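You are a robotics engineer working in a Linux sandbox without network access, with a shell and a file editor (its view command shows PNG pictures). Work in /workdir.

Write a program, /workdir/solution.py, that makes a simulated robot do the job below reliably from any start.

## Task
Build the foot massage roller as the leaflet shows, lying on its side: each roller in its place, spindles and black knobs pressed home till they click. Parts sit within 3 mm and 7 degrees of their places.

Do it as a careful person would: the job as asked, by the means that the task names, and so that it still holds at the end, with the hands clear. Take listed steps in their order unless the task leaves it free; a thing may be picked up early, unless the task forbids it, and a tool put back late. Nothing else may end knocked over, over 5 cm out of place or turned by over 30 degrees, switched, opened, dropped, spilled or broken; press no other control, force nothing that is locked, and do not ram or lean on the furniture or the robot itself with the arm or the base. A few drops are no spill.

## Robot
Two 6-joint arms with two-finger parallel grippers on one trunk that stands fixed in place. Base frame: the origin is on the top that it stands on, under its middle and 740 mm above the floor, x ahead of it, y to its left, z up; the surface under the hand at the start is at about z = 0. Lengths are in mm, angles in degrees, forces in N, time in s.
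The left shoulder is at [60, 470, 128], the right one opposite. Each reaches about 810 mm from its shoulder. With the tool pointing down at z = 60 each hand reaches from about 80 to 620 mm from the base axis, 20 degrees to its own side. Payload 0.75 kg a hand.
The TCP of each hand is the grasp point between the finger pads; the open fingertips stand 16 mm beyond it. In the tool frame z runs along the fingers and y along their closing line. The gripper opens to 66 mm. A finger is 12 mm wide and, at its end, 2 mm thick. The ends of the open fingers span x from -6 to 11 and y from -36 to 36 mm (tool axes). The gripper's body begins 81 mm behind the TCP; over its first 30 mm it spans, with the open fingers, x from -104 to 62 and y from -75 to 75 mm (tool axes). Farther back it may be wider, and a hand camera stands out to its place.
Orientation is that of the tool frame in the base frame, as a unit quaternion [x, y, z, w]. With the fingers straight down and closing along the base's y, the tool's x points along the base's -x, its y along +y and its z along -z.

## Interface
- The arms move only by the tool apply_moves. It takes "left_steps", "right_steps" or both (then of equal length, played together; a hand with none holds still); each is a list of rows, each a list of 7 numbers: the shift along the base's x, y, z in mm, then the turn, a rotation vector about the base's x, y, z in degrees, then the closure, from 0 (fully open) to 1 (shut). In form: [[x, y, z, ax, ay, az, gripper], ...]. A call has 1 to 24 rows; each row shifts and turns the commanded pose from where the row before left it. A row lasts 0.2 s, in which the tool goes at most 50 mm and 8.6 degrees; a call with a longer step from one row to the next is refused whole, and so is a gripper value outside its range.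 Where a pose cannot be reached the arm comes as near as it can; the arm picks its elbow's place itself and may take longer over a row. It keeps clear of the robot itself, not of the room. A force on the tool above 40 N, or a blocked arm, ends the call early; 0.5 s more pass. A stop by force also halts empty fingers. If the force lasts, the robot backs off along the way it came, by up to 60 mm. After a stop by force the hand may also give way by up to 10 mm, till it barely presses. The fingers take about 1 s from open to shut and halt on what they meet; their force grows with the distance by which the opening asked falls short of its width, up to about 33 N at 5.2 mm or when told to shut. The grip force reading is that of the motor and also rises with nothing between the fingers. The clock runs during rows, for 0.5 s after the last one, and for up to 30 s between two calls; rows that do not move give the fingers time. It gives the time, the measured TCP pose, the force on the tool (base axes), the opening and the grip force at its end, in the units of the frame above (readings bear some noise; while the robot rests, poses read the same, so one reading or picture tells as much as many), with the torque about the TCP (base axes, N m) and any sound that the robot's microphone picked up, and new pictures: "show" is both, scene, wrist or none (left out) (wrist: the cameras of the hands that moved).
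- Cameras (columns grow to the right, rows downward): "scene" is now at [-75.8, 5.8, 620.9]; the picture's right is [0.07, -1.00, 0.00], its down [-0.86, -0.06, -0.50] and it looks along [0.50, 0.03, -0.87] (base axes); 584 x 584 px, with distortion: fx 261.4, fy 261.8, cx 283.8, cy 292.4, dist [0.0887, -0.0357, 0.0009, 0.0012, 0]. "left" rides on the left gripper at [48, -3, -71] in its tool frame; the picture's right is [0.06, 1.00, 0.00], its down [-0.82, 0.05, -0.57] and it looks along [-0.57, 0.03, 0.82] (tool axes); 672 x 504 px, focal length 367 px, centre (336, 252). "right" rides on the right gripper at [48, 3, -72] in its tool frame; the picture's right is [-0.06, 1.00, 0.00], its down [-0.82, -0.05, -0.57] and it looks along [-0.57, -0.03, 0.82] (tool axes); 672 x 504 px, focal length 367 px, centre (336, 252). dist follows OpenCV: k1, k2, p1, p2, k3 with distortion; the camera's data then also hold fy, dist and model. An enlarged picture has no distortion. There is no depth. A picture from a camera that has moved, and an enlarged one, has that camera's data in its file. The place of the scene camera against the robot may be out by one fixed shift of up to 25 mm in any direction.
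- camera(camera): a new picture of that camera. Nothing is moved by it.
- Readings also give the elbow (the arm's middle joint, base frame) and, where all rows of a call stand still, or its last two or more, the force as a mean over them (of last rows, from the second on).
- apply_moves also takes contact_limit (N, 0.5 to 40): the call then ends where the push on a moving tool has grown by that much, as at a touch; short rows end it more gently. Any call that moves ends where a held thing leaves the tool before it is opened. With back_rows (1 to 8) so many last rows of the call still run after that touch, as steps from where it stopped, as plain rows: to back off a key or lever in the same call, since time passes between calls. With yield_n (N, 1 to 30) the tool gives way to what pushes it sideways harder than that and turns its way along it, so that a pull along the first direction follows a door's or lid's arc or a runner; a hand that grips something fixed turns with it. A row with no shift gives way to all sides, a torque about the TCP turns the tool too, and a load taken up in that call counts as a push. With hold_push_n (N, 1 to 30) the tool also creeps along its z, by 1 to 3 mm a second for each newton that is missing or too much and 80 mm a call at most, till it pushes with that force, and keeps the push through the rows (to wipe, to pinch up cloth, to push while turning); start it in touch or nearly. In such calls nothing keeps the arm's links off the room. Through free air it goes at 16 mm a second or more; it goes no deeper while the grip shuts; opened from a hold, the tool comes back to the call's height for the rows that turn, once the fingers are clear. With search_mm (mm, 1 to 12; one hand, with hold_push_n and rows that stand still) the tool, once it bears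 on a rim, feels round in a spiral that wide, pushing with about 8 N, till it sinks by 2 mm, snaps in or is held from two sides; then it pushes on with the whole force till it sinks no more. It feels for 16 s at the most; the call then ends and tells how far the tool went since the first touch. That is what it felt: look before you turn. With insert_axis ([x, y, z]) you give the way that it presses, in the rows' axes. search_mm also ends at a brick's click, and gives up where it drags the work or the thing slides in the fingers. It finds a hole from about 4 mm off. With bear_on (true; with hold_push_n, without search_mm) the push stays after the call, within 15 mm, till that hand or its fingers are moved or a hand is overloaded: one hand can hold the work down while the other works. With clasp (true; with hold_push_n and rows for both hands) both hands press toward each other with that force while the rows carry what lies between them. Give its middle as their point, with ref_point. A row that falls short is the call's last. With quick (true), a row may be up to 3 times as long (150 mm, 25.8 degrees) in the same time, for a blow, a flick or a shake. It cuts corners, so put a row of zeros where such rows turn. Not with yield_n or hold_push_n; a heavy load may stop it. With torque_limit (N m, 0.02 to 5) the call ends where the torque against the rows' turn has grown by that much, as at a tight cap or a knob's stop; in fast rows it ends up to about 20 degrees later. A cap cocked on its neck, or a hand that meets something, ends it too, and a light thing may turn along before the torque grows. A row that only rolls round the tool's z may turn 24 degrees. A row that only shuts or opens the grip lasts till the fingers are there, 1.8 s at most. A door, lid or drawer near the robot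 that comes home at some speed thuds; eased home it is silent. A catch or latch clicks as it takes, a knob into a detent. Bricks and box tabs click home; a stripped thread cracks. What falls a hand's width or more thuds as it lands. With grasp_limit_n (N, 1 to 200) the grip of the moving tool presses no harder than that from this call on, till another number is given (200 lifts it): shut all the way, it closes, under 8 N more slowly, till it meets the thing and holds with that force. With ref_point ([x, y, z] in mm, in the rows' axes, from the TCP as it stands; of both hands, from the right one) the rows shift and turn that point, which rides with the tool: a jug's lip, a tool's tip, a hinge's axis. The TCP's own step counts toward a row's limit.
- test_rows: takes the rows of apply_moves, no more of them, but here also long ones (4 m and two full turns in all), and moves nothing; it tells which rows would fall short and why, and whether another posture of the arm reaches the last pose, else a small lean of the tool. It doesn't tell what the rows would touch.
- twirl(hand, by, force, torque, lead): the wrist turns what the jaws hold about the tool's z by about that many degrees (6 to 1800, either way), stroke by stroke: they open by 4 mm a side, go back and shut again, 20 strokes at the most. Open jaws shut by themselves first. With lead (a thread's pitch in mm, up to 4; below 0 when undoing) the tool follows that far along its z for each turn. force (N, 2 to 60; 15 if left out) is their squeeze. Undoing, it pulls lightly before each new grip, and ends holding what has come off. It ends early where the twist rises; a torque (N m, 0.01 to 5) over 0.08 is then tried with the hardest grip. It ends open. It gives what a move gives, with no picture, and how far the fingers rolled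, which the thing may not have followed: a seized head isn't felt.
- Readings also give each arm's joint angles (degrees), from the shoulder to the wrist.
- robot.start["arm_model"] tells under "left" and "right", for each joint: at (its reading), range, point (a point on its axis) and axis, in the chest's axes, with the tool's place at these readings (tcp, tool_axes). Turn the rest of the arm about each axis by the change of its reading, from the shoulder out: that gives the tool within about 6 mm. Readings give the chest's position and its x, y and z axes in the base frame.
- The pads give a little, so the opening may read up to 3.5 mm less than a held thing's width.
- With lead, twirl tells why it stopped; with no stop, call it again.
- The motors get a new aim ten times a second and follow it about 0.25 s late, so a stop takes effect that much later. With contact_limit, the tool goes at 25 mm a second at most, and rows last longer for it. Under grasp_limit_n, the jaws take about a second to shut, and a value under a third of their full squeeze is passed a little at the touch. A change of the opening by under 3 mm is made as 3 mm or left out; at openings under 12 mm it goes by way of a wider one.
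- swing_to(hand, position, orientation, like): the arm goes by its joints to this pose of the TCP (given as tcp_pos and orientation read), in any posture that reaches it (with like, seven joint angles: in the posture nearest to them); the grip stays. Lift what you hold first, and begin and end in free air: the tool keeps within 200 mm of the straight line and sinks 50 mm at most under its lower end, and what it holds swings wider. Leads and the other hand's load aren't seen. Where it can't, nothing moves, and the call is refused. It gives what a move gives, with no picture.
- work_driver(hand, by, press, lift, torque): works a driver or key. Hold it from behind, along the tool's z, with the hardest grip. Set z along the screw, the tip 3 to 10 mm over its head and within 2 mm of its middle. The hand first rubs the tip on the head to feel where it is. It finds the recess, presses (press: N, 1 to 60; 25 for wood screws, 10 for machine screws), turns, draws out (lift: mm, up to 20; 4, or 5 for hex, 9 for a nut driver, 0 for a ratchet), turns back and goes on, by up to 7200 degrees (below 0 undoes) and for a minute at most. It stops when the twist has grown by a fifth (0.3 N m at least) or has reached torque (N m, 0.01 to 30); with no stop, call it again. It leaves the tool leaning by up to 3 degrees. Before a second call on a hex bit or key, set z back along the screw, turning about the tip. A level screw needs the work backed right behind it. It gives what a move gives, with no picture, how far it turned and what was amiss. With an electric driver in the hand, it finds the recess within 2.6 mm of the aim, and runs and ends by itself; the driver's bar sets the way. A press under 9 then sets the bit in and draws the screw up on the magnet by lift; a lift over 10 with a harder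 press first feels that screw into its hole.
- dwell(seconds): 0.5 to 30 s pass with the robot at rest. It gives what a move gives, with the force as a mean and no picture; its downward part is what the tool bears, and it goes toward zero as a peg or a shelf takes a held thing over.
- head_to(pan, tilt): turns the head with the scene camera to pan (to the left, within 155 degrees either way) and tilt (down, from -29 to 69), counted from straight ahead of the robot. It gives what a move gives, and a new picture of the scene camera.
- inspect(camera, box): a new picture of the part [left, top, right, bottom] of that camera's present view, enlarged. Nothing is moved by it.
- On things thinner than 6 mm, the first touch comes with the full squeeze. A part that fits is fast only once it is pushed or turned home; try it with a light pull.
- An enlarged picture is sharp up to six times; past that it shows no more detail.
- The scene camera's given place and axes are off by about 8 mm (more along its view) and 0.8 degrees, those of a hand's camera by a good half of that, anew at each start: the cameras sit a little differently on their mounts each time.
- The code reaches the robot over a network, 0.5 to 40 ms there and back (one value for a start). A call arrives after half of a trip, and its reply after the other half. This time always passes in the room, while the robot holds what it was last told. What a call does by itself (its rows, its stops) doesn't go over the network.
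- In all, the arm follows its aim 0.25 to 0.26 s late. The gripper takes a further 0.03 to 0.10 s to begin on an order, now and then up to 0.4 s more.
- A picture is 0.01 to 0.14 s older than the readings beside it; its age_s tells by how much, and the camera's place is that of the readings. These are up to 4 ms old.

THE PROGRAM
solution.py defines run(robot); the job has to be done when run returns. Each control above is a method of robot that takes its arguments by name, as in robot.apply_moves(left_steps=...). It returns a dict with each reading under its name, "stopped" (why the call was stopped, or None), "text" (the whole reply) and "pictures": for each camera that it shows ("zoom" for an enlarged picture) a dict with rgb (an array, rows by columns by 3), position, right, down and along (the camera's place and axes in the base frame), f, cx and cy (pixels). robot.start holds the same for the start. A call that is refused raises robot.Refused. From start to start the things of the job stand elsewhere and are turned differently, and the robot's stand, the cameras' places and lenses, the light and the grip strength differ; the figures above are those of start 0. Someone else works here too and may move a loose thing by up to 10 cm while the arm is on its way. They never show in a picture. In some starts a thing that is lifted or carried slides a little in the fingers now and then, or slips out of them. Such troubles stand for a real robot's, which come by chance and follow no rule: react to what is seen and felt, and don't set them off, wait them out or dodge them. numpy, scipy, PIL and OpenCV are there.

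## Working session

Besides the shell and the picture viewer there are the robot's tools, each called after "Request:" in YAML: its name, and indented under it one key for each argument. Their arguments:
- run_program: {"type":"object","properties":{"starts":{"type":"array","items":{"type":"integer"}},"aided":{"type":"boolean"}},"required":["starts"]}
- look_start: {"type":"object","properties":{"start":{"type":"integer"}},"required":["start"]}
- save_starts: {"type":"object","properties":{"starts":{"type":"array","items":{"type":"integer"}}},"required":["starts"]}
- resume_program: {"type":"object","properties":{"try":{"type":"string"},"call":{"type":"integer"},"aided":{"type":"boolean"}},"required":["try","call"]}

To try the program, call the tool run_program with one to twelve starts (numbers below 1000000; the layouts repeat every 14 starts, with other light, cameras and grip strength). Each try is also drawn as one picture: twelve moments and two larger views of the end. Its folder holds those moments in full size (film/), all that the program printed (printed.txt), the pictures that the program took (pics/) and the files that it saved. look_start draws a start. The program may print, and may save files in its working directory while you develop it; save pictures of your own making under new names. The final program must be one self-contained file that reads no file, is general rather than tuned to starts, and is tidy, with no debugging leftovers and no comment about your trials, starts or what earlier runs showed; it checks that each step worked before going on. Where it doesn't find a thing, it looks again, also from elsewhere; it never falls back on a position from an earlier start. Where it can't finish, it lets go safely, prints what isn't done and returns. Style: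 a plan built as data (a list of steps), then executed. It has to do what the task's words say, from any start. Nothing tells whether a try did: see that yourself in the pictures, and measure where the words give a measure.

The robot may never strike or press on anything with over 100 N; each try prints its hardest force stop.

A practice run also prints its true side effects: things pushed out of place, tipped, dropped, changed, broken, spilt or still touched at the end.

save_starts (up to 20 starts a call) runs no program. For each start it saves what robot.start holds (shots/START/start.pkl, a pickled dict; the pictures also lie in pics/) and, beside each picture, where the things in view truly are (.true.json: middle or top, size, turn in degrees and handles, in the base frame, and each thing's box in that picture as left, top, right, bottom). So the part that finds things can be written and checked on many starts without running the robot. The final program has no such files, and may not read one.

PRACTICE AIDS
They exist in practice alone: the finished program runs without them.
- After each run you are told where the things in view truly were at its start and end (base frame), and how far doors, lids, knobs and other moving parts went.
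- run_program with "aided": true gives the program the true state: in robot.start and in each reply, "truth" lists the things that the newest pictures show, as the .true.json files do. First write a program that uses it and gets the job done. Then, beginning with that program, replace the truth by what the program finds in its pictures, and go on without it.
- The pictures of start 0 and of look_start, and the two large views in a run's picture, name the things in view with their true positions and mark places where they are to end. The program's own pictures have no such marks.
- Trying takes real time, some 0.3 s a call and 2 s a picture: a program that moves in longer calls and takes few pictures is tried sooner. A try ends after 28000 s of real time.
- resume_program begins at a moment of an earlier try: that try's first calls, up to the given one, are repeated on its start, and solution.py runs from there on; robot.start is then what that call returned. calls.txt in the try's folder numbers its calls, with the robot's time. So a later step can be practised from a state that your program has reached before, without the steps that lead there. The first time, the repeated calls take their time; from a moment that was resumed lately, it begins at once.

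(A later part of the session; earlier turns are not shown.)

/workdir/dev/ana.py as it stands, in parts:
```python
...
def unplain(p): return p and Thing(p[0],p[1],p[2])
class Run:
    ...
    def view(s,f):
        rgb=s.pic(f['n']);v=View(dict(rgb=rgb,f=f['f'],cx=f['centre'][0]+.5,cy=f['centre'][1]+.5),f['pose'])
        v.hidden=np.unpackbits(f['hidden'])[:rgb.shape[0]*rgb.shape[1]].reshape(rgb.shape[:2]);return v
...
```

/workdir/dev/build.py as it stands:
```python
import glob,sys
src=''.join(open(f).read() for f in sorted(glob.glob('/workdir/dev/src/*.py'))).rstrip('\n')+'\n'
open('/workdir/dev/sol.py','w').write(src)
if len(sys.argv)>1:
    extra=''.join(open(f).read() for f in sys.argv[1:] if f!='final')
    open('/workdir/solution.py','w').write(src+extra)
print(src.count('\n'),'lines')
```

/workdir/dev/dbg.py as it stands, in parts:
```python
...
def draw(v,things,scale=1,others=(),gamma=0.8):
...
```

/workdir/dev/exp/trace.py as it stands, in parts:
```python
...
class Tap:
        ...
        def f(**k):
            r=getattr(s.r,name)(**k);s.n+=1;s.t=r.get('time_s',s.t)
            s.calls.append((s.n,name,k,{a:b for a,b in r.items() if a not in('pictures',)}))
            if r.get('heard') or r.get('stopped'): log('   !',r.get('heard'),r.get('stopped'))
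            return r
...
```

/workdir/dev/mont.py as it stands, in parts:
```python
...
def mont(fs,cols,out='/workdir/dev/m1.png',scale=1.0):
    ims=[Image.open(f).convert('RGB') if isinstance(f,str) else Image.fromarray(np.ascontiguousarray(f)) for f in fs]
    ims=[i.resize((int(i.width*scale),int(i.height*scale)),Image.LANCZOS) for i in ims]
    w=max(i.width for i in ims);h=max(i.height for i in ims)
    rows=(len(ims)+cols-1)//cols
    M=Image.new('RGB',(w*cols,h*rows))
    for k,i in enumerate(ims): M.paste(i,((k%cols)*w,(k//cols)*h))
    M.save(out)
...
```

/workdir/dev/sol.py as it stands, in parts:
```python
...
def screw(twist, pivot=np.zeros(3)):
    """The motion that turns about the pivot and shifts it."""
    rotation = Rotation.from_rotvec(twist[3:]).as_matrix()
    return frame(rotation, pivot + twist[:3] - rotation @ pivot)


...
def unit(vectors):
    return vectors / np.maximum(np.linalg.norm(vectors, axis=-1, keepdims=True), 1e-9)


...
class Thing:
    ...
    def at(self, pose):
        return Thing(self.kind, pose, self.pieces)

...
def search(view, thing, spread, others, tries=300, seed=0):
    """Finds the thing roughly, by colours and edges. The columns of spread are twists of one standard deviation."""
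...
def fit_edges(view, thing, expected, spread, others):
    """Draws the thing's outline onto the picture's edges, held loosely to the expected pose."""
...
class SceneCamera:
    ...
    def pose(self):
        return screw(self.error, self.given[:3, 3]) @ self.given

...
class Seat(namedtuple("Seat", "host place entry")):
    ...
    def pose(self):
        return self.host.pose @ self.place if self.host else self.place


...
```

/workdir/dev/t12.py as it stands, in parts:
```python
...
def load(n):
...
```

Request:
run_program:
  starts: [56,57,58,59,60,61,62,64,65,67,68,69]

```text
start 56: the program ran to its end; ended at 1438 s after 989 calls; force stops 0; side effects: none; picture: runs/042_start56/film.png
truly, at the start (base frame, mm): dark cheek middle [242.0, 9.0, 8.0], turned -96.0 degrees; pale cheek middle [130.0, 3.0, 7.0], turned -86.0 degrees; ball roller middle [153.0, 160.0, 18.0], turned -69.0 degrees; ribbed roller middle [81.0, 200.0, 18.0], turned -96.0 degrees; ball roller middle [183.0, 381.0, 18.0], turned -92.0 degrees; ribbed roller middle [235.0, -130.0, 18.0], turned -108.0 degrees; studded roller middle [55.0, 262.0, 18.0], turned -114.0 degrees; ribbed roller middle [248.0, 189.0, 18.0], turned -68.0 degrees; spool roller middle [99.0, -160.0, 27.0], turned -112.0 degrees; spool roller middle [127.0, -300.0, 27.0], turned -117.0 degrees; studded roller middle [-15.0, -129.0, 18.0], turned -88.0 degrees; ball roller middle [251.0, -198.0, 18.0], turned -98.0 degrees; studded roller middle [183.0, -234.0, 18.0], turned -85.0 degrees; wooden spindle middle [349.0, 325.0, 78.0], turned -94.0 degrees; end knob middle [352.0, -104.0, 10.0], turned -111.0 degrees; wooden spindle middle [346.0, 281.0, 78.0], turned -94.0 degrees
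truly, at the end (base frame, mm): dark cheek middle [241.0, 8.0, 8.0], turned -95.0 degrees; pale cheek middle [241.0, 8.0, 131.0], turned -95.0 degrees; ball roller middle [251.0, 83.0, 34.0], turned -57.0 degrees; ribbed roller middle [251.0, 82.0, 70.0], turned -1.0 degrees; ball roller middle [251.0, 83.0, 106.0], turned -39.0 degrees; ribbed roller middle [252.0, 32.0, 106.0], turned -137.0 degrees; studded roller middle [251.0, 33.0, 70.0], turned -44.0 degrees; ribbed roller middle [251.0, 33.0, 34.0], turned -126.0 degrees; spool roller middle [247.0, -17.0, 97.0], turned -163.0 degrees; spool roller middle [247.0, -18.0, 43.0], turned -81.0 degrees; studded roller middle [238.0, -67.0, 106.0], turned -124.0 degrees; ball roller middle [238.0, -67.0, 70.0], turned -84.0 degrees; studded roller middle [238.0, -66.0, 34.0], turned -65.0 degrees; wooden spindle middle [238.0, -67.0, 76.0], turned -103.0 degrees; end knob middle [251.0, 33.0, 148.0], turned -144.0 degrees; end knob middle [251.0, 83.0, 148.0], turned -86.0 degrees
laying out the parts: the pale cheek slipped out of the fingers
The foot massage roller is built.

start 57: the program ran to its end; ended at 1360 s after 941 calls; force stops 0; side effects: none; picture: runs/042_start57/film.png
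truly, at the start (base frame, mm): dark cheek middle [234.0, -5.0, 8.0], turned -96.0 degrees; pale cheek middle [97.0, 17.0, 7.0], turned -93.0 degrees; ball roller middle [110.0, 186.0, 18.0], turned -108.0 degrees; ribbed roller middle [207.0, 135.0, 18.0], turned -69.0 degrees; ball roller middle [122.0, 342.0, 18.0], turned -106.0 degrees; ribbed roller middle [232.0, -159.0, 18.0], turned -125.0 degrees; studded roller middle [133.0, 274.0, 18.0], turned -88.0 degrees; ribbed roller middle [209.0, 206.0, 18.0], turned -101.0 degrees; spool roller middle [96.0, -164.0, 27.0], turned -81.0 degrees; spool roller middle [17.0, -277.0, 27.0], turned -117.0 degrees; studded roller middle [10.0, -111.0, 18.0], turned -114.0 degrees; ball roller middle [190.0, -235.0, 18.0], turned -101.0 degrees; studded roller middle [181.0, -322.0, 18.0], turned -88.0 degrees; wooden spindle middle [299.0, 300.0, 78.0], turned -80.0 degrees; end knob middle [368.0, -61.0, 10.0], turned -115.0 degrees; wooden spindle middle [306.0, 257.0, 78.0], turned -80.0 degrees
truly, at the end (base frame, mm): dark cheek middle [233.0, 4.0, 8.0], turned -96.0 degrees; pale cheek middle [233.0, 4.0, 131.0], turned -96.0 degrees; ball roller middle [245.0, 78.0, 34.0], turned -85.0 degrees; ribbed roller middle [244.0, 78.0, 70.0], turned -57.0 degrees; ball roller middle [245.0, 78.0, 106.0], turned -26.0 degrees; ribbed roller middle [244.0, 27.0, 106.0], turned -171.0 degrees; studded roller middle [244.0, 27.0, 70.0], turned -140.0 degrees; ribbed roller middle [243.0, 28.0, 34.0], turned -172.0 degrees; spool roller middle [238.0, -22.0, 43.0], turned -156.0 degrees; spool roller middle [239.0, -22.0, 97.0], turned -166.0 degrees; studded roller middle [228.0, -72.0, 106.0], turned -156.0 degrees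; ball roller middle [228.0, -72.0, 70.0], turned -85.0 degrees; studded roller middle [229.0, -71.0, 34.0], turned -122.0 degrees; end knob middle [245.0, 78.0, 148.0], turned -82.0 degrees; end knob middle [239.0, -22.0, 148.0], turned -32.0 degrees; end knob middle [244.0, 27.0, 148.0], turned -163.0 degrees
The foot massage roller is built.

start 58: the program ran to its end; ended at 1370 s after 955 calls; force stops 0; side effects: none; picture: runs/042_start58/film.png
truly, at the start (base frame, mm): dark cheek middle [198.0, 13.0, 8.0], turned -83.0 degrees; pale cheek middle [107.0, 42.0, 7.0], turned -86.0 degrees; ball roller middle [279.0, 300.0, 18.0], turned -83.0 degrees; ribbed roller middle [113.0, 208.0, 18.0], turned -92.0 degrees; ball roller middle [22.0, 303.0, 18.0], turned -117.0 degrees; ribbed roller middle [222.0, -154.0, 18.0], turned -80.0 degrees; studded roller middle [170.0, 279.0, 18.0], turned -99.0 degrees; ribbed roller middle [211.0, 157.0, 18.0], turned -67.0 degrees; spool roller middle [156.0, -137.0, 27.0], turned -83.0 degrees; spool roller middle [130.0, -323.0, 27.0], turned -114.0 degrees; studded roller middle [73.0, -242.0, 18.0], turned -89.0 degrees; ball roller middle [240.0, -224.0, 18.0], turned -72.0 degrees; studded roller middle [227.0, -342.0, 18.0], turned -82.0 degrees; end knob middle [339.0, -48.0, 10.0], turned -85.0 degrees; wooden spindle middle [360.0, 304.0, 78.0], turned -92.0 degrees; end knob middle [342.0, -180.0, 10.0], turned -96.0 degrees
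truly, at the end (base frame, mm): dark cheek middle [197.0, 12.0, 8.0], turned -84.0 degrees; pale cheek middle [196.0, 12.0, 131.0], turned -84.0 degrees; ball roller middle [192.0, 87.0, 34.0], turned -112.0 degrees; ribbed roller middle [193.0, 86.0, 70.0], turned -45.0 degrees; ribbed roller middle [202.0, 38.0, 106.0], turned -96.0 degrees; studded roller middle [202.0, 37.0, 70.0], turned -103.0 degrees; ribbed roller middle [203.0, 38.0, 34.0], turned -174.0 degrees; spool roller middle [208.0, -12.0, 43.0], turned -97.0 degrees; spool roller middle [208.0, -12.0, 97.0], turned -79.0 degrees; studded roller middle [208.0, -63.0, 106.0], turned -132.0 degrees; ball roller middle [209.0, -62.0, 70.0], turned -37.0 degrees; studded roller middle [208.0, -62.0, 34.0], turned -46.0 degrees; wooden spindle middle [209.0, -62.0, 76.0], turned -122.0 degrees; end knob middle [193.0, 87.0, 148.0], turned -109.0 degrees; end knob middle [203.0, 38.0, 148.0], turned -93.0 degrees; end knob middle [208.0, -12.0, 148.0], turned 69.0 degrees
The foot massage roller is built.

start 59: the program ran to its end; ended at 1334 s after 925 calls; force stops 0; side effects: none; picture: runs/042_start59/film.png
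truly, at the start (base frame, mm): dark cheek middle [234.0, 12.0, 8.0], turned -101.0 degrees; pale cheek middle [107.0, -9.0, 7.0], turned -90.0 degrees; ball roller middle [187.0, 200.0, 18.0], turned -66.0 degrees; ribbed roller middle [85.0, 186.0, 18.0], turned -112.0 degrees; ball roller middle [231.0, 357.0, 18.0], turned -76.0 degrees; ribbed roller middle [185.0, -156.0, 18.0], turned -82.0 degrees; studded roller middle [187.0, 280.0, 18.0], turned -112.0 degrees; ribbed roller middle [264.0, 161.0, 18.0], turned -69.0 degrees; spool roller middle [69.0, -153.0, 27.0], turned -62.0 degrees; spool roller middle [41.0, -253.0, 27.0], turned -57.0 degrees; studded roller middle [147.0, -235.0, 18.0], turned -97.0 degrees; ball roller middle [244.0, -216.0, 18.0], turned -75.0 degrees; studded roller middle [201.0, -299.0, 18.0], turned -93.0 degrees; wooden spindle middle [338.0, 345.0, 78.0], turned -92.0 degrees; end knob middle [327.0, -132.0, 10.0], turned -96.0 degrees; wooden spindle middle [337.0, 301.0, 78.0], turned -92.0 degrees
truly, at the end (base frame, mm): dark cheek middle [230.0, 12.0, 8.0], turned -101.0 degrees; pale cheek middle [231.0, 13.0, 131.0], turned -101.0 degrees; ball roller middle [248.0, 85.0, 34.0], turned -56.0 degrees; ribbed roller middle [247.0, 85.0, 70.0], turned -73.0 degrees; ball roller middle [247.0, 85.0, 106.0], turned -140.0 degrees; ribbed roller middle [243.0, 36.0, 106.0], turned -134.0 degrees; studded roller middle [243.0, 36.0, 70.0], turned 172.0 degrees; ribbed roller middle [243.0, 35.0, 34.0], turned 127.0 degrees; spool roller middle [233.0, -14.0, 43.0], turned -131.0 degrees; spool roller middle [234.0, -14.0, 97.0], turned -143.0 degrees; studded roller middle [220.0, -62.0, 34.0], turned -99.0 degrees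; ball roller middle [219.0, -62.0, 70.0], turned -64.0 degrees; studded roller middle [220.0, -61.0, 106.0], turned -99.0 degrees; wooden spindle middle [220.0, -62.0, 76.0], turned -110.0 degrees; end knob middle [247.0, 85.0, 148.0], turned -141.0 degrees; end knob middle [243.0, 35.0, 148.0], turned -162.0 degrees
The foot massage roller is built.

start 60: the program ran to its end; ended at 1494 s after 1000 calls; force stops 0; side effects: none; picture: runs/042_start60/film.png
truly, at the start (base frame, mm): dark cheek middle [124.0, 24.0, 8.0], turned 92.0 degrees; pale cheek middle [292.0, -45.0, 7.0], turned 90.0 degrees; ball roller middle [170.0, -228.0, 18.0], turned 66.0 degrees; ribbed roller middle [191.0, -50.0, 18.0], turned 82.0 degrees; ball roller middle [170.0, -301.0, 18.0], turned 121.0 degrees; ribbed roller middle [200.0, 80.0, 18.0], turned 68.0 degrees; studded roller middle [256.0, -254.0, 18.0], turned 87.0 degrees; ribbed roller middle [148.0, -126.0, 18.0], turned 95.0 degrees; spool roller middle [276.0, 178.0, 27.0], turned 116.0 degrees; spool roller middle [198.0, 361.0, 27.0], turned 75.0 degrees; studded roller middle [340.0, 234.0, 18.0], turned 92.0 degrees; ball roller middle [172.0, 183.0, 18.0], turned 84.0 degrees; studded roller middle [100.0, 325.0, 18.0], turned 87.0 degrees; wooden spindle middle [76.0, -274.0, 78.0], turned 104.0 degrees; end knob middle [19.0, 177.0, 10.0], turned 86.0 degrees; wooden spindle middle [65.0, -231.0, 78.0], turned 104.0 degrees
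truly, at the end (base frame, mm): dark cheek middle [265.0, 2.0, 8.0], turned 76.0 degrees; pale cheek middle [265.0, 2.0, 131.0], turned 76.0 degrees; ball roller middle [244.0, -70.0, 34.0], turned 103.0 degrees; ribbed roller middle [252.0, -20.0, 34.0], turned -8.0 degrees; ball roller middle [245.0, -70.0, 106.0], turned 144.0 degrees; ribbed roller middle [252.0, -20.0, 106.0], turned 63.0 degrees; studded roller middle [251.0, -20.0, 70.0], turned 98.0 degrees; ribbed roller middle [244.0, -70.0, 70.0], turned 69.0 degrees; spool roller middle [263.0, 28.0, 43.0], turned 35.0 degrees; spool roller middle [263.0, 28.0, 97.0], turned -12.0 degrees; studded roller middle [279.0, 76.0, 34.0], turned 89.0 degrees; ball roller middle [280.0, 76.0, 70.0], turned 44.0 degrees; studded roller middle [280.0, 76.0, 106.0], turned 180.0 degrees; end knob middle [280.0, 76.0, 148.0], turned 145.0 degrees; end knob middle [251.0, -20.0, 148.0], turned 137.0 degrees; end knob middle [244.0, -70.0, 148.0], turned 169.0 degrees
The foot massage roller is built.

start 61: the program ran to its end; ended at 1462 s after 1034 calls; force stops 0; side effects: none; picture: runs/042_start61/film.png
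truly, at the start (base frame, mm): dark cheek middle [225.0, -6.0, 8.0], turned -79.0 degrees; pale cheek middle [102.0, -75.0, 7.0], turned -87.0 degrees; ball roller middle [196.0, 312.0, 18.0], turned -117.0 degrees; ribbed roller middle [43.0, 124.0, 18.0], turned -71.0 degrees; ball roller middle [194.0, 214.0, 18.0], turned -95.0 degrees; ribbed roller middle [194.0, -163.0, 18.0], turned -81.0 degrees; studded roller middle [21.0, 246.0, 18.0], turned -104.0 degrees; ribbed roller middle [126.0, 188.0, 18.0], turned -75.0 degrees; spool roller middle [29.0, -111.0, 27.0], turned -79.0 degrees; spool roller middle [222.0, -355.0, 27.0], turned -114.0 degrees; studded roller middle [57.0, -229.0, 18.0], turned -99.0 degrees; ball roller middle [187.0, -238.0, 18.0], turned -80.0 degrees; studded roller middle [205.0, -296.0, 18.0], turned -72.0 degrees; wooden spindle middle [330.0, 307.0, 78.0], turned -105.0 degrees; end knob middle [253.0, -191.0, 10.0], turned -76.0 degrees; wooden spindle middle [318.0, 265.0, 78.0], turned -105.0 degrees
truly, at the end (base frame, mm): dark cheek middle [224.0, -13.0, 8.0], turned -80.0 degrees; pale cheek middle [224.0, -13.0, 131.0], turned -80.0 degrees; ball roller middle [214.0, 61.0, 106.0], turned -146.0 degrees; ribbed roller middle [228.0, 12.0, 106.0], turned -65.0 degrees; ball roller middle [214.0, 61.0, 34.0], turned -127.0 degrees; ribbed roller middle [214.0, 61.0, 70.0], turned -108.0 degrees; studded roller middle [241.0, -86.0, 106.0], turned -22.0 degrees; ribbed roller middle [227.0, 13.0, 34.0], turned -17.0 degrees; spool roller middle [237.0, -36.0, 97.0], turned -137.0 degrees; spool roller middle [236.0, -37.0, 43.0], turned -56.0 degrees; studded roller middle [227.0, 13.0, 70.0], turned -178.0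 degrees; ball roller middle [240.0, -86.0, 70.0], turned -52.0 degrees; studded roller middle [240.0, -86.0, 34.0], turned -39.0 degrees; end knob middle [214.0, 61.0, 148.0], turned -104.0 degrees; end knob middle [240.0, -86.0, 148.0], turned -97.0 degrees; end knob middle [228.0, 13.0, 148.0], turned -128.0 degrees
The foot massage roller is built.

start 62: the program ran to its end; ended at 1576 s after 1059 calls; force stops 0; side effects: none; picture: runs/042_start62/film.png
truly, at the start (base frame, mm): dark cheek middle [268.0, 44.0, 8.0], turned -94.0 degrees; pale cheek middle [161.0, 43.0, 7.0], turned -102.0 degrees; ball roller middle [217.0, 285.0, 18.0], turned -105.0 degrees; ribbed roller middle [66.0, 182.0, 18.0], turned -115.0 degrees; ball roller middle [23.0, 298.0, 18.0], turned -107.0 degrees; ribbed roller middle [235.0, -138.0, 18.0], turned -108.0 degrees; studded roller middle [138.0, 263.0, 18.0], turned -63.0 degrees; ribbed roller middle [180.0, 200.0, 18.0], turned -97.0 degrees; spool roller middle [8.0, -95.0, 27.0], turned -64.0 degrees; spool roller middle [156.0, -309.0, 27.0], turned -106.0 degrees; studded roller middle [126.0, -106.0, 18.0], turned -61.0 degrees; ball roller middle [205.0, -202.0, 18.0], turned -92.0 degrees; studded roller middle [105.0, -231.0, 18.0], turned -53.0 degrees; wooden spindle middle [322.0, 372.0, 78.0], turned -103.0 degrees; end knob middle [311.0, -87.0, 10.0], turned -96.0 degrees; wooden spindle middle [312.0, 329.0, 78.0], turned -103.0 degrees
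truly, at the end (base frame, mm): dark cheek middle [264.0, 46.0, 8.0], turned -93.0 degrees; pale cheek middle [265.0, 46.0, 131.0], turned -92.0 degrees; ball roller middle [271.0, 121.0, 34.0], turned -179.0 degrees; ribbed roller middle [272.0, 121.0, 70.0], turned -61.0 degrees; ball roller middle [272.0, 121.0, 106.0], turned 1.0 degrees; ribbed roller middle [274.0, 71.0, 106.0], turned -167.0 degrees; studded roller middle [274.0, 72.0, 70.0], turned -106.0 degrees; ribbed roller middle [274.0, 71.0, 34.0], turned -137.0 degrees; spool roller middle [271.0, 22.0, 97.0], turned -88.0 degrees; spool roller middle [272.0, 21.0, 43.0], turned 22.0 degrees; studded roller middle [264.0, -29.0, 34.0], turned -75.0 degrees; ball roller middle [264.0, -29.0, 70.0], turned -70.0 degrees; studded roller middle [265.0, -29.0, 106.0], turned -133.0 degrees; end knob middle [274.0, 71.0, 148.0], turned -138.0 degrees; end knob middle [272.0, 21.0, 148.0], turned -22.0 degrees; end knob middle [260.0, -40.0, 152.0], turned -38.0 degrees
knob 4: no knob is to be seen
knob 4: no knob is to be seen
knob 4: no way is found to move the part
knob 4: no way is found to move the part
knob 4: no way is found to move the part
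halted

start 64: the program ran to its end; ended at 1462 s after 1039 calls; force stops 0; side effects: none; picture: runs/042_start64/film.png
truly, at the start (base frame, mm): dark cheek middle [268.0, 9.0, 8.0], turned -85.0 degrees; pale cheek middle [120.0, 44.0, 7.0], turned -84.0 degrees; ball roller middle [189.0, 253.0, 18.0], turned -98.0 degrees; ribbed roller middle [125.0, 189.0, 18.0], turned -97.0 degrees; ball roller middle [124.0, 348.0, 18.0], turned -73.0 degrees; ribbed roller middle [205.0, -148.0, 18.0], turned -113.0 degrees; studded roller middle [85.0, 280.0, 18.0], turned -81.0 degrees; ribbed roller middle [194.0, 188.0, 18.0], turned -105.0 degrees; spool roller middle [96.0, -119.0, 27.0], turned -69.0 degrees; spool roller middle [122.0, -337.0, 27.0], turned -59.0 degrees; studded roller middle [27.0, -198.0, 18.0], turned -101.0 degrees; ball roller middle [184.0, -235.0, 18.0], turned -86.0 degrees; studded roller middle [215.0, -317.0, 18.0], turned -66.0 degrees; wooden spindle middle [342.0, 303.0, 78.0], turned -117.0 degrees; end knob middle [202.0, -48.0, 10.0], turned -67.0 degrees; wooden spindle middle [322.0, 263.0, 78.0], turned -117.0 degrees
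truly, at the end (base frame, mm): dark cheek middle [263.0, 8.0, 8.0], turned -85.0 degrees; pale cheek middle [263.0, 7.0, 131.0], turned -85.0 degrees; ball roller middle [260.0, 83.0, 34.0], turned -111.0 degrees; ribbed roller middle [261.0, 83.0, 70.0], turned 18.0 degrees; ball roller middle [260.0, 83.0, 106.0], turned 1.0 degrees; ribbed roller middle [270.0, 33.0, 106.0], turned -163.0 degrees; studded roller middle [269.0, 34.0, 70.0], turned 8.0 degrees; ribbed roller middle [269.0, 33.0, 34.0], turned 178.0 degrees; spool roller middle [274.0, -16.0, 43.0], turned -138.0 degrees; spool roller middle [273.0, -16.0, 97.0], turned -158.0 degrees; studded roller middle [272.0, -67.0, 106.0], turned -161.0 degrees; ball roller middle [272.0, -67.0, 70.0], turned -54.0 degrees; studded roller middle [273.0, -67.0, 34.0], turned -18.0 degrees; end knob middle [260.0, 83.0, 148.0], turned -119.0 degrees; wooden spindle middle [274.0, -17.0, 76.0], turned -99.0 degrees; end knob middle [269.0, 33.0, 148.0], turned -140.0 degrees
The foot massage roller is built.

start 65: the program ran to its end; ended at 1454 s after 1046 calls; force stops 0; side effects: none; picture: runs/042_start65/film.png
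truly, at the start (base frame, mm): dark cheek middle [228.0, 16.0, 8.0], turned -85.0 degrees; pale cheek middle [102.0, -19.0, 7.0], turned -93.0 degrees; ball roller middle [225.0, 256.0, 18.0], turned -118.0 degrees; ribbed roller middle [131.0, 204.0, 18.0], turned -86.0 degrees; ball roller middle [35.0, 324.0, 18.0], turned -81.0 degrees; ribbed roller middle [250.0, -160.0, 18.0], turned -98.0 degrees; studded roller middle [23.0, 197.0, 18.0], turned -105.0 degrees; ribbed roller middle [99.0, 125.0, 18.0], turned -125.0 degrees; spool roller middle [72.0, -163.0, 27.0], turned -76.0 degrees; spool roller middle [52.0, -271.0, 27.0], turned -124.0 degrees; studded roller middle [134.0, -194.0, 18.0], turned -114.0 degrees; ball roller middle [249.0, -231.0, 18.0], turned -86.0 degrees; studded roller middle [148.0, -336.0, 18.0], turned -114.0 degrees; wooden spindle middle [329.0, 299.0, 78.0], turned -94.0 degrees; end knob middle [333.0, -34.0, 10.0], turned -80.0 degrees; wooden spindle middle [326.0, 255.0, 78.0], turned -94.0 degrees
truly, at the end (base frame, mm): dark cheek middle [223.0, 10.0, 8.0], turned -86.0 degrees; pale cheek middle [223.0, 9.0, 131.0], turned -86.0 degrees; ball roller middle [221.0, 85.0, 34.0], turned -158.0 degrees; ribbed roller middle [229.0, 35.0, 34.0], turned -31.0 degrees; ball roller middle [220.0, 84.0, 106.0], turned 24.0 degrees; ribbed roller middle [230.0, 35.0, 106.0], turned -153.0 degrees; studded roller middle [232.0, -64.0, 106.0], turned -38.0 degrees; ribbed roller middle [221.0, 84.0, 70.0], turned -92.0 degrees; spool roller middle [233.0, -15.0, 97.0], turned -136.0 degrees; spool roller middle [233.0, -15.0, 43.0], turned 161.0 degrees; studded roller middle [233.0, -65.0, 34.0], turned -127.0 degrees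; ball roller middle [233.0, -64.0, 70.0], turned -60.0 degrees; studded roller middle [230.0, 35.0, 70.0], turned 174.0 degrees; end knob middle [232.0, -65.0, 148.0], turned -117.0 degrees; end knob middle [234.0, -15.0, 148.0], turned -92.0 degrees; end knob middle [221.0, 85.0, 148.0], turned 16.0 degrees
The foot massage roller is built.

start 67: the program ran to its end; ended at 1468 s after 981 calls; force stops 0; side effects: none; picture: runs/042_start67/film.png
truly, at the start (base frame, mm): dark cheek middle [186.0, -20.0, 8.0], turned -103.0 degrees; pale cheek middle [90.0, -25.0, 7.0], turned -90.0 degrees; ball roller middle [201.0, 245.0, 18.0], turned -75.0 degrees; ribbed roller middle [90.0, 162.0, 18.0], turned -95.0 degrees; ball roller middle [31.0, 291.0, 18.0], turned -117.0 degrees; ribbed roller middle [288.0, -88.0, 18.0], turned -91.0 degrees; studded roller middle [122.0, 242.0, 18.0], turned -125.0 degrees; ribbed roller middle [211.0, 142.0, 18.0], turned -81.0 degrees; spool roller middle [17.0, -95.0, 27.0], turned -84.0 degrees; spool roller middle [18.0, -313.0, 27.0], turned -81.0 degrees; studded roller middle [-7.0, -198.0, 18.0], turned -115.0 degrees; ball roller middle [243.0, -259.0, 18.0], turned -63.0 degrees; studded roller middle [122.0, -301.0, 18.0], turned -74.0 degrees; wooden spindle middle [298.0, 210.0, 78.0], turned -73.0 degrees; end knob middle [386.0, -147.0, 10.0], turned -90.0 degrees; wooden spindle middle [310.0, 168.0, 78.0], turned -73.0 degrees
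truly, at the end (base frame, mm): dark cheek middle [181.0, -14.0, 8.0], turned -101.0 degrees; pale cheek middle [180.0, -13.0, 131.0], turned -100.0 degrees; ball roller middle [198.0, 60.0, 34.0], turned -98.0 degrees; ribbed roller middle [193.0, 9.0, 106.0], turned -35.0 degrees; ball roller middle [197.0, 60.0, 106.0], turned -23.0 degrees; ribbed roller middle [197.0, 59.0, 70.0], turned -144.0 degrees; studded roller middle [194.0, 9.0, 70.0], turned -90.0 degrees; ribbed roller middle [193.0, 9.0, 34.0], turned -59.0 degrees; spool roller middle [184.0, -40.0, 43.0], turned -86.0 degrees; spool roller middle [185.0, -40.0, 97.0], turned -125.0 degrees; studded roller middle [170.0, -89.0, 106.0], turned -171.0 degrees; ball roller middle [171.0, -88.0, 70.0], turned -78.0 degrees; studded roller middle [171.0, -89.0, 34.0], turned -128.0 degrees; end knob middle [198.0, 59.0, 148.0], turned -94.0 degrees; wooden spindle middle [185.0, -40.0, 76.0], turned -101.0 degrees; end knob middle [171.0, -88.0, 148.0], turned -54.0 degrees
The foot massage roller is built.

start 68: the program ran to its end; ended at 1414 s after 936 calls; force stops 0; side effects: none; picture: runs/042_start68/film.png
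truly, at the start (base frame, mm): dark cheek middle [234.0, -39.0, 8.0], turned -105.0 degrees; pale cheek middle [116.0, -11.0, 7.0], turned -76.0 degrees; ball roller middle [230.0, 110.0, 18.0], turned -76.0 degrees; ribbed roller middle [99.0, 166.0, 18.0], turned -109.0 degrees; ball roller middle [48.0, 230.0, 18.0], turned -84.0 degrees; ribbed roller middle [339.0, -67.0, 18.0], turned -54.0 degrees; studded roller middle [135.0, 257.0, 18.0], turned -54.0 degrees; ribbed roller middle [320.0, 126.0, 18.0], turned -92.0 degrees; spool roller middle [24.0, -126.0, 27.0], turned -87.0 degrees; spool roller middle [4.0, -244.0, 27.0], turned -90.0 degrees; studded roller middle [139.0, -158.0, 18.0], turned -94.0 degrees; ball roller middle [225.0, -213.0, 18.0], turned -104.0 degrees; studded roller middle [83.0, -269.0, 18.0], turned -124.0 degrees; wooden spindle middle [307.0, 323.0, 78.0], turned -70.0 degrees; end knob middle [172.0, -223.0, 10.0], turned -67.0 degrees; wooden spindle middle [322.0, 282.0, 78.0], turned -70.0 degrees
truly, at the end (base frame, mm): dark cheek middle [230.0, -44.0, 8.0], turned -103.0 degrees; pale cheek middle [229.0, -44.0, 131.0], turned -104.0 degrees; ball roller middle [250.0, 28.0, 34.0], turned -69.0 degrees; ribbed roller middle [243.0, -21.0, 106.0], turned -43.0 degrees; ball roller middle [250.0, 28.0, 106.0], turned -1.0 degrees; ribbed roller middle [244.0, -21.0, 34.0], turned 32.0 degrees; studded roller middle [244.0, -22.0, 70.0], turned 34.0 degrees; ribbed roller middle [250.0, 28.0, 70.0], turned -52.0 degrees; spool roller middle [232.0, -70.0, 43.0], turned -85.0 degrees; spool roller middle [233.0, -70.0, 97.0], turned -120.0 degrees; studded roller middle [216.0, -118.0, 34.0], turned -158.0 degrees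; ball roller middle [216.0, -118.0, 70.0], turned -82.0 degrees; studded roller middle [216.0, -118.0, 106.0], turned 155.0 degrees; end knob middle [215.0, -118.0, 148.0], turned -81.0 degrees; end knob middle [244.0, -21.0, 148.0], turned -116.0 degrees; wooden spindle middle [244.0, -21.0, 76.0], turned -45.0 degrees
laying out the parts: the pale cheek is no longer where it was
The foot massage roller is built.

start 69: the program ran to its end; ended at 1501 s after 1003 calls; force stops 0; side effects: none; picture: runs/042_start69/film.png
truly, at the start (base frame, mm): dark cheek middle [146.0, -2.0, 8.0], turned 88.0 degrees; pale cheek middle [253.0, -5.0, 7.0], turned 107.0 degrees; ball roller middle [127.0, -222.0, 18.0], turned 109.0 degrees; ribbed roller middle [236.0, -148.0, 18.0], turned 56.0 degrees; ball roller middle [252.0, -278.0, 18.0], turned 90.0 degrees; ribbed roller middle [193.0, 182.0, 18.0], turned 120.0 degrees; studded roller middle [306.0, -218.0, 18.0], turned 98.0 degrees; ribbed roller middle [77.0, -55.0, 18.0], turned 94.0 degrees; spool roller middle [358.0, 80.0, 27.0], turned 95.0 degrees; spool roller middle [245.0, 332.0, 27.0], turned 123.0 degrees; studded roller middle [98.0, 272.0, 18.0], turned 80.0 degrees; ball roller middle [126.0, 153.0, 18.0], turned 125.0 degrees; studded roller middle [236.0, 254.0, 18.0], turned 121.0 degrees; wooden spindle middle [40.0, -256.0, 78.0], turned 90.0 degrees; end knob middle [75.0, 80.0, 10.0], turned 63.0 degrees; wooden spindle middle [40.0, -212.0, 78.0], turned 90.0 degrees
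truly, at the end (base frame, mm): dark cheek middle [174.0, -54.0, 8.0], turned 88.0 degrees; pale cheek middle [174.0, -55.0, 131.0], turned 88.0 degrees; ball roller middle [168.0, -129.0, 106.0], turned 86.0 degrees; ribbed roller middle [166.0, -79.0, 34.0], turned 45.0 degrees; ball roller middle [169.0, -129.0, 34.0], turned 114.0 degrees; ribbed roller middle [165.0, -78.0, 106.0], turned 127.0 degrees; studded roller middle [165.0, -79.0, 70.0], turned 86.0 degrees; ribbed roller middle [168.0, -129.0, 70.0], turned 151.0 degrees; spool roller middle [166.0, -29.0, 43.0], turned 90.0 degrees; spool roller middle [167.0, -29.0, 97.0], turned 132.0 degrees; studded roller middle [174.0, 21.0, 106.0], turned 136.0 degrees; ball roller middle [172.0, 21.0, 70.0], turned 153.0 degrees; studded roller middle [173.0, 20.0, 34.0], turned -74.0 degrees; end knob middle [173.0, 21.0, 148.0], turned 65.0 degrees; end knob middle [166.0, -29.0, 148.0], turned 170.0 degrees; end knob middle [168.0, -129.0, 148.0], turned 146.0 degrees
The foot massage roller is built.
```

```bash
cd /workdir/runs/042_start62; grep -v "settled" trace.txt | cut -c1-170 | awk '/STEP knob 4/{f=1} f' | head -75
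```

```text
 905  1305 STEP knob 4 (cpu 109 mem 242)
 905  1305   move knob [ 242.6 -291.8    9.5] right tilt0 J[ 43.1  -3.3 137.1   2.9  46.6   1.9] -> dark cheek [266.4 -28.5 139.6]
 908  1310     spot knob e0.88 c0.72 s1.00 d[-1.2  0.2  0. ][ 0. -0.  0.]
 910  1313     spot knob e0.92 c0.61 s1.00 d[-0.1  0.3  0.1][ 0. -0.  0.]
 913  1317    took gap 22.4
 917  1323     measure_load knob e0.97 c0.59 s0.64 d[-1.2  0.2  0.6][-0.  -1.2  0. ]
 917  1323     measure_host dark cheek e0.65 c0.65 s1.00 d[-0.1 -0.3  1.2][ 0.1  0.1 -0.1]
 922  1328      dip 6.6 [266.5 -28.2 147.8] F5.8
 923  1329      wiggle [266.4 -29.  146.1] F3.4
 924  1330      wiggle [266.4 -28.6 144.5] F4.4
 924  1330    enter True miss[ 0.1 -0.4  4.8  0.3  0.7 -0.3] F4.4
 925  1330     measure_load knob e0.81 c0.83 s0.61 d[ 7.  -1.8 -9.4][ 0.3  3.8 -0. ]
 931  1340     measure_load knob e0.78 c0.74 s0.76 d[ 0.4 -0.2 -0.3][-0.7  0.1 -0. ]
 931  1340     measure_host dark cheek e0.67 c0.78 s0.94 d[-0.2 -0.3  0.5][0. 0. 0.]
 939  1348      dip 7.4 [266.9 -29.4 145.7] F4.0
 939  1348    enter True miss[-0.4  0.   4.1  1.5 -0.3  0.1] F4.0
 940  1348     measure_load knob e0.70 c0.75 s0.75 d[ 0.1  0.1 -0.3][-0.5  0.2 -0. ]
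 942  1351    lowered miss[ 0.1  0.   0.5  2.1 -0.4 -0.2] F2.1 J[ 63.9  23.7  67.3   3.1  87.9 -15.3]
 949  1359     measure_piece knob e0.27 c0.16 s1.00 d[ 0.9 -0.7  0.3][0. 0. 0.]
 949  1359   REVIEW changed 19
 950  1359     measure_piece knob e0.27 c0.15 s1.00 d[-1.2 -1.4 -0.3][0. 0. 0.]
 950  1359   survey 2 missing {'knob': 1} lying [] cheek [269.8  46.4   0. ] pieces 19
 950  1359 STEP knob 4 (cpu 113 mem 242)
 980  1424   look_around knob []
 980  1424   SETBACK no knob is to be seen
 983  1424     measure_piece knob e0.29 c0.18 s1.00 d[-1.1 -0.8 -0.3][ 0. -0. -0.]
 983  1424   survey 2 missing {'knob': 1} lying [] cheek [270.   46.3   0. ] pieces 19
 983  1424 STEP knob 4 (cpu 116 mem 242)
1021  1514   look_around knob []
1021  1514   SETBACK no knob is to be seen
1024  1514     measure_piece knob e0.27 c0.16 s1.00 d[-0.3 -0.5 -0.1][ 0.  0. -0.]
1024  1514   survey 2 missing {'knob': 1} lying [] cheek [269.7  46.2   0. ] pieces 19
1024  1514 STEP knob 4 (cpu 119 mem 243)
1050  1573   look_around knob [(array([-302.2,  -16.5,   12. ]), np.False_)]
1050  1573   SETBACK no way is found to move the part
1053  1573     measure_piece knob e0.27 c0.13 s1.00 d[0.4 0.  0.1][ 0.  0. -0.]
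1053  1573   survey 3 missing {} lying ['knob'] cheek [269.8  46.2   0. ] pieces 19
1053  1573 STEP knob 4 (cpu 122 mem 243)
1053  1573   SETBACK no way is found to move the part
1056  1573     measure_piece knob e0.28 c0.15 s1.00 d[ 0.2 -1.   0.1][ 0.  0. -0.]
1056  1573   survey 3 missing {} lying ['knob'] cheek [269.8  46.3   0. ] pieces 19
1056  1573 STEP knob 4 (cpu 123 mem 243)
1056  1573   SETBACK no way is found to move the part
1059  1573     measure_piece knob e0.33 c0.17 s1.00 d[ 1.  -2.1  0.4][ 0.  0. -0.]
1059  1573   survey 3 missing {} lying ['knob'] cheek [269.9  46.2   0. ] pieces 19
1059  1573 STEP knob 4 (cpu 124 mem 243)
```

```bash
cd /workdir/runs; grep -v "settled\|dip \|wiggle" 042_start56/trace.txt | cut -c1-170 | grep -B3 -A3 SETBACK; for s in 040_start* 042_start*; do echo $s $(grep -c REVIEW $s/trace.txt) $(grep -c "enter False" $s/trace.txt) $(grep -c "  move" $s/trace.txt); done | tr '\n' ';'; grep -v "settled\|dip \|wiggle" 042_start69/trace.txt | cut -c1-150 | grep "survey\|move" | head -8
```

```text
  77   195     spot pale cheek e0.93 c0.92 s0.65 d[-0.1  0.4  0.1][ 0.1  0.  -0. ]
  81   200    took gap 42.2
  82   202    ! None stopped in row 3 (right hand): the held thing left the tool; the commanded pose is now the measured one
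  82   202   SETBACK the pale cheek slipped out of the fingers
  86   208   survey 22 missing {} lying [] cheek [250.7   7.2  -0. ] pieces 0
  86   208 STEP laying out the parts (cpu 53 mem 221)
  86   208   move pale cheek [136.    3.9   7. ] right tilt30 J[ 74.4  21.6 107.7  32.5  32.1 -63.2] -> None [ 304.5 -355.6    0. ]
040_start42 0 0 20;040_start43 0 0 23;040_start44 0 0 22;040_start45 0 0 20;040_start47 0 2 21;040_start48 0 0 20;040_start49 0 0 21;040_start51 0 0 22;040_start52 0 0 20;040_start53 1 0 23;040_start54 0 0 22;040_start55 0 0 20;042_start56 0 0 22;042_start57 0 0 21;042_start58 0 0 21;042_start59 0 0 20;042_start60 0 1 23;042_start61 0 0 21;042_start62 1 0 20;042_start64 0 1 21;042_start65 1 0 22;042_start67 0 0 22;042_start68 0 0 22;042_start69 0 0 22;   6     9   survey 22 missing {} lying [] cheek [143.8 -10.1   0. ] pieces 0
  77   164   survey 22 missing {} lying [] cheek [141.   -3.1  -0. ] pieces 0
  77   164   move ribbed roller [ 75.7 -56.   18. ] left tilt48 J[-71.7  42.8  76.5 -49.4  71.9 112.5] -> None [273.3 147.1   0. ]
 103   223   survey 22 missing {} lying [] cheek [168.1 -62.8   0. ] pieces 0
 103   223   move pale cheek [247.5  -8.1   6.9] left tilt0 J[-69.2  39.   71.1   1.7  69.6   3. ] -> None [268.7  32.7   0. ]
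 126   279   survey 22 missing {} lying [] cheek [168.2 -62.5  -0. ] pieces 0
 128   279   survey 22 missing {} lying [] cheek [168.2 -62.5  -0. ] pieces 0
 128   279   move spindle [  37.3 -257.    77.8] right tilt30 J[  67.9  -18.4  147.6   36.6   56.5 -110.1] -> dark cheek [170.5  12.4   5.5]
```

```bash
cd /workdir/dev; cat > t39.py <<'EOF'
from ana import *
ims=[]
for a in sys.argv[1:]:
    r,n=a.split(':');R=Run(r);f=[f for f in R.fits if f['n']==int(n) and f['who']=='measure_load'][0];v=R.view(f)
    for k in ('thing','fit'): ims.append(draw(v,[unplain(f[k])],2)[160:640,512:832])
mont(ims,4,'m1.png')
EOF
python3 t39.py 042_start62:917 042_start62:925 042_start62:931 042_start62:940
```

```text
(no output)
```

View /workdir/dev/m1.png

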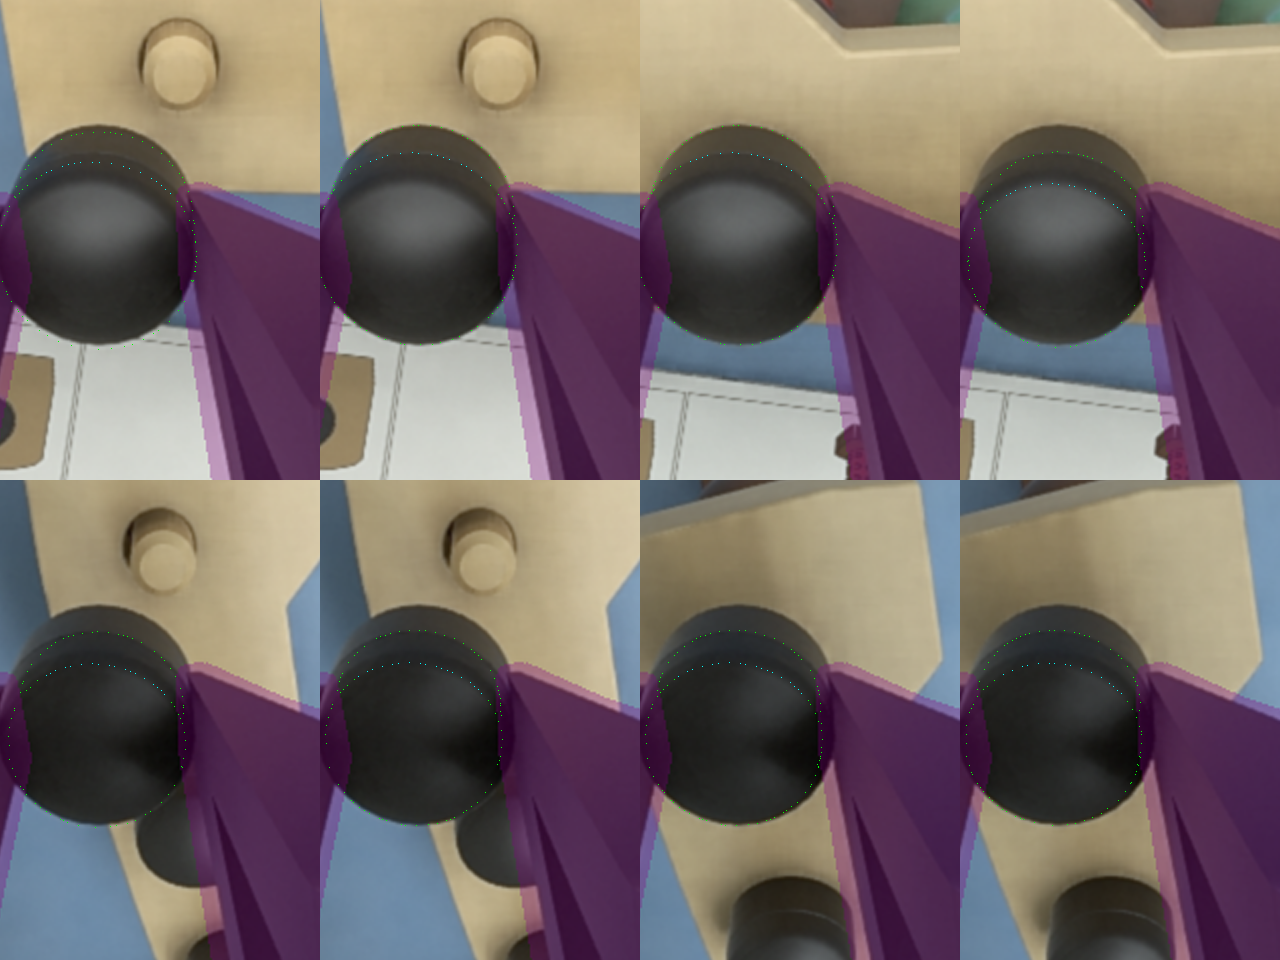

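```bash
cd /workdir/dev; python3 build.py >/dev/null; cat > t40.py <<'EOF'
from ana import *
rng=np.random.default_rng(int(sys.argv[1]));out=[]
for d in sys.argv[2:]:
  for path in sorted(glob.glob(f'/workdir/runs/{d}*')):
    R=Run(path)
    F=[f for f in R.fits if f['who']=='measure_load' and f['fit'][0]!='spindle']
    for f in F:
        kind=f['fit'][0]
        if kind!='knob' and kind!='pale cheek' and rng.random()>0.12: continue
        if '62' in path[-2:] and f['n']>925: continue
        v=R.view(f);O=[unplain(o) for o in f['others']];S=f['spread'];ref=unplain(f['fit'])
        if '62' in path[-2:] and f['n']==925: ref=unplain(f['thing'])
        for size in (0,1.3,2.6):
            u=rng.standard_normal(6)*[1,0,1,0,1,0];u=unit(u)*size
            e=ref.at(screw(S@u,ref.middle)@ref.pose)
            guesses=[search(v,e,S,O,900,s) for s in range(3)]
            fits=[fit_edges(v,g,e,S,O) for g in guesses+[e]]
            for s in range(2):
                g=search(v,e,2.5*S,O,2000,s);x=fit_edges(v,g,e,2.5*S,O);fits.append(x._replace(surprise=1+2.5*x.surprise))
            out.append((path[-11:],f['n'],kind,size,[(x.edges,x.colour,x.share,x.surprise,np.linalg.norm(x.thing.pose[:3,3]-ref.pose[:3,3])) for x in fits]))
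pickle.dump(out,open(f't40_{sys.argv[1]}.pkl','wb'))
EOF
(timeout 560 python3 t40.py 1 042_start62 042_start5 & timeout 560 python3 t40.py 2 040_start5; wait); ls -la t40_*
```

```text
-rw-r--r-- 1 agent agent 115896 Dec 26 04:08 t40_1.pkl
-rw-r--r-- 1 agent agent 103922 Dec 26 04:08 t40_2.pkl
```

```bash
cd /workdir/dev; cat > t41.py <<'EOF'
import pickle,numpy as np,collections
D=sum((pickle.load(open(f't40_{i}.pkl','rb')) for i in (1,2)),[])
ramp=lambda v,a,b:np.clip((v-a)/(b-a),0,1)
def rule(we,trig,cap,k):
    def f(F):
        m=lambda x:(we*x[0]+(1-we)*x[1])*ramp(x[2],.08,.2)
        G=F if trig(F[:4]) else F[:4]
        return max(G,key=lambda x:m(x)-min(k*x[3]**2,cap))
    return f
M=lambda x:(x[0]+x[1])/2*ramp(x[2],.08,.2)
T={'merit':lambda F:max(map(M,F))<.75,'edges.8':lambda F:max(F,key=M)[0]<.8,'edges.9':lambda F:max(F,key=M)[0]<.9,'never':lambda F:False,'always':lambda F:True}
for name in T:
  for we in (.5,.7,.85):
    f=rule(we,T[name],.1,.008);c=collections.Counter();n=collections.Counter()
    for r,k,kind,size,F in D:
        key=(kind if kind in('knob','pale cheek') else 'roller',size);n[key]+=1;c[key]+=f(F)[4]>2
    print(name,we,' '.join(f"{k[0][:4]}{k[1]}:{c[k]}/{n[k]}" for k in sorted(n)))
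import itertools
for kind,g in itertools.groupby(sorted([d for d in D if d[3]==0],key=lambda d:d[2]),key=lambda d:d[2]):
    a=np.array([d[4][3][:2] for d in g]);print(kind,np.percentile(a,[0,10,50],axis=0).round(2).T.tolist())
EOF
python3 t41.py
```

```text
merit 0.5 knob0:1/72 knob1.3:10/72 knob2.6:18/72 pale0:0/27 pale1.3:0/27 pale2.6:0/27 roll0:0/19 roll1.3:0/19 roll2.6:2/19
merit 0.7 knob0:0/72 knob1.3:8/72 knob2.6:18/72 pale0:0/27 pale1.3:0/27 pale2.6:0/27 roll0:0/19 roll1.3:0/19 roll2.6:2/19
merit 0.85 knob0:0/72 knob1.3:8/72 knob2.6:17/72 pale0:0/27 pale1.3:0/27 pale2.6:0/27 roll0:0/19 roll1.3:0/19 roll2.6:3/19
edges.8 0.5 knob0:0/72 knob1.3:9/72 knob2.6:18/72 pale0:0/27 pale1.3:0/27 pale2.6:0/27 roll0:0/19 roll1.3:0/19 roll2.6:2/19
edges.8 0.7 knob0:0/72 knob1.3:7/72 knob2.6:18/72 pale0:0/27 pale1.3:0/27 pale2.6:0/27 roll0:0/19 roll1.3:0/19 roll2.6:2/19
edges.8 0.85 knob0:0/72 knob1.3:7/72 knob2.6:17/72 pale0:0/27 pale1.3:0/27 pale2.6:0/27 roll0:0/19 roll1.3:0/19 roll2.6:3/19
edges.9 0.5 knob0:0/72 knob1.3:9/72 knob2.6:18/72 pale0:0/27 pale1.3:0/27 pale2.6:0/27 roll0:0/19 roll1.3:0/19 roll2.6:2/19
edges.9 0.7 knob0:0/72 knob1.3:7/72 knob2.6:18/72 pale0:0/27 pale1.3:0/27 pale2.6:0/27 roll0:0/19 roll1.3:0/19 roll2.6:2/19
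edges.9 0.85 knob0:0/72 knob1.3:7/72 knob2.6:17/72 pale0:0/27 pale1.3:0/27 pale2.6:0/27 roll0:0/19 roll1.3:0/19 roll2.6:3/19
never 0.5 knob0:0/72 knob1.3:10/72 knob2.6:18/72 pale0:0/27 pale1.3:0/27 pale2.6:0/27 roll0:0/19 roll1.3:0/19 roll2.6:2/19
never 0.7 knob0:0/72 knob1.3:10/72 knob2.6:17/72 pale0:0/27 pale1.3:0/27 pale2.6:0/27 roll0:0/19 roll1.3:0/19 roll2.6:2/19
never 0.85 knob0:0/72 knob1.3:10/72 knob2.6:17/72 pale0:0/27 pale1.3:0/27 pale2.6:0/27 roll0:0/19 roll1.3:0/19 roll2.6:3/19
always 0.5 knob0:1/72 knob1.3:10/72 knob2.6:18/72 pale0:0/27 pale1.3:0/27 pale2.6:0/27 roll0:0/19 roll1.3:0/19 roll2.6:2/19
always 0.7 knob0:0/72 knob1.3:7/72 knob2.6:18/72 pale0:0/27 pale1.3:0/27 pale2.6:0/27 roll0:0/19 roll1.3:0/19 roll2.6:2/19
always 0.85 knob0:0/72 knob1.3:7/72 knob2.6:17/72 pale0:0/27 pale1.3:0/27 pale2.6:0/27 roll0:0/19 roll1.3:0/19 roll2.6:3/19
ball roller [[0.62, 0.69, 0.96], [0.63, 0.64, 0.72]]
knob [[0.79, 0.84, 0.9], [0.34, 0.41, 0.61]]
pale cheek [[0.77, 0.81, 0.88], [0.63, 0.81, 0.87]]
ribbed roller [[0.7, 0.73, 0.81], [0.91, 0.94, 0.97]]
spool roller [[0.89, 0.9, 0.94], [0.93, 0.94, 0.96]]
studded roller [[0.81, 0.82, 0.83], [0.77, 0.78, 0.79]]
```

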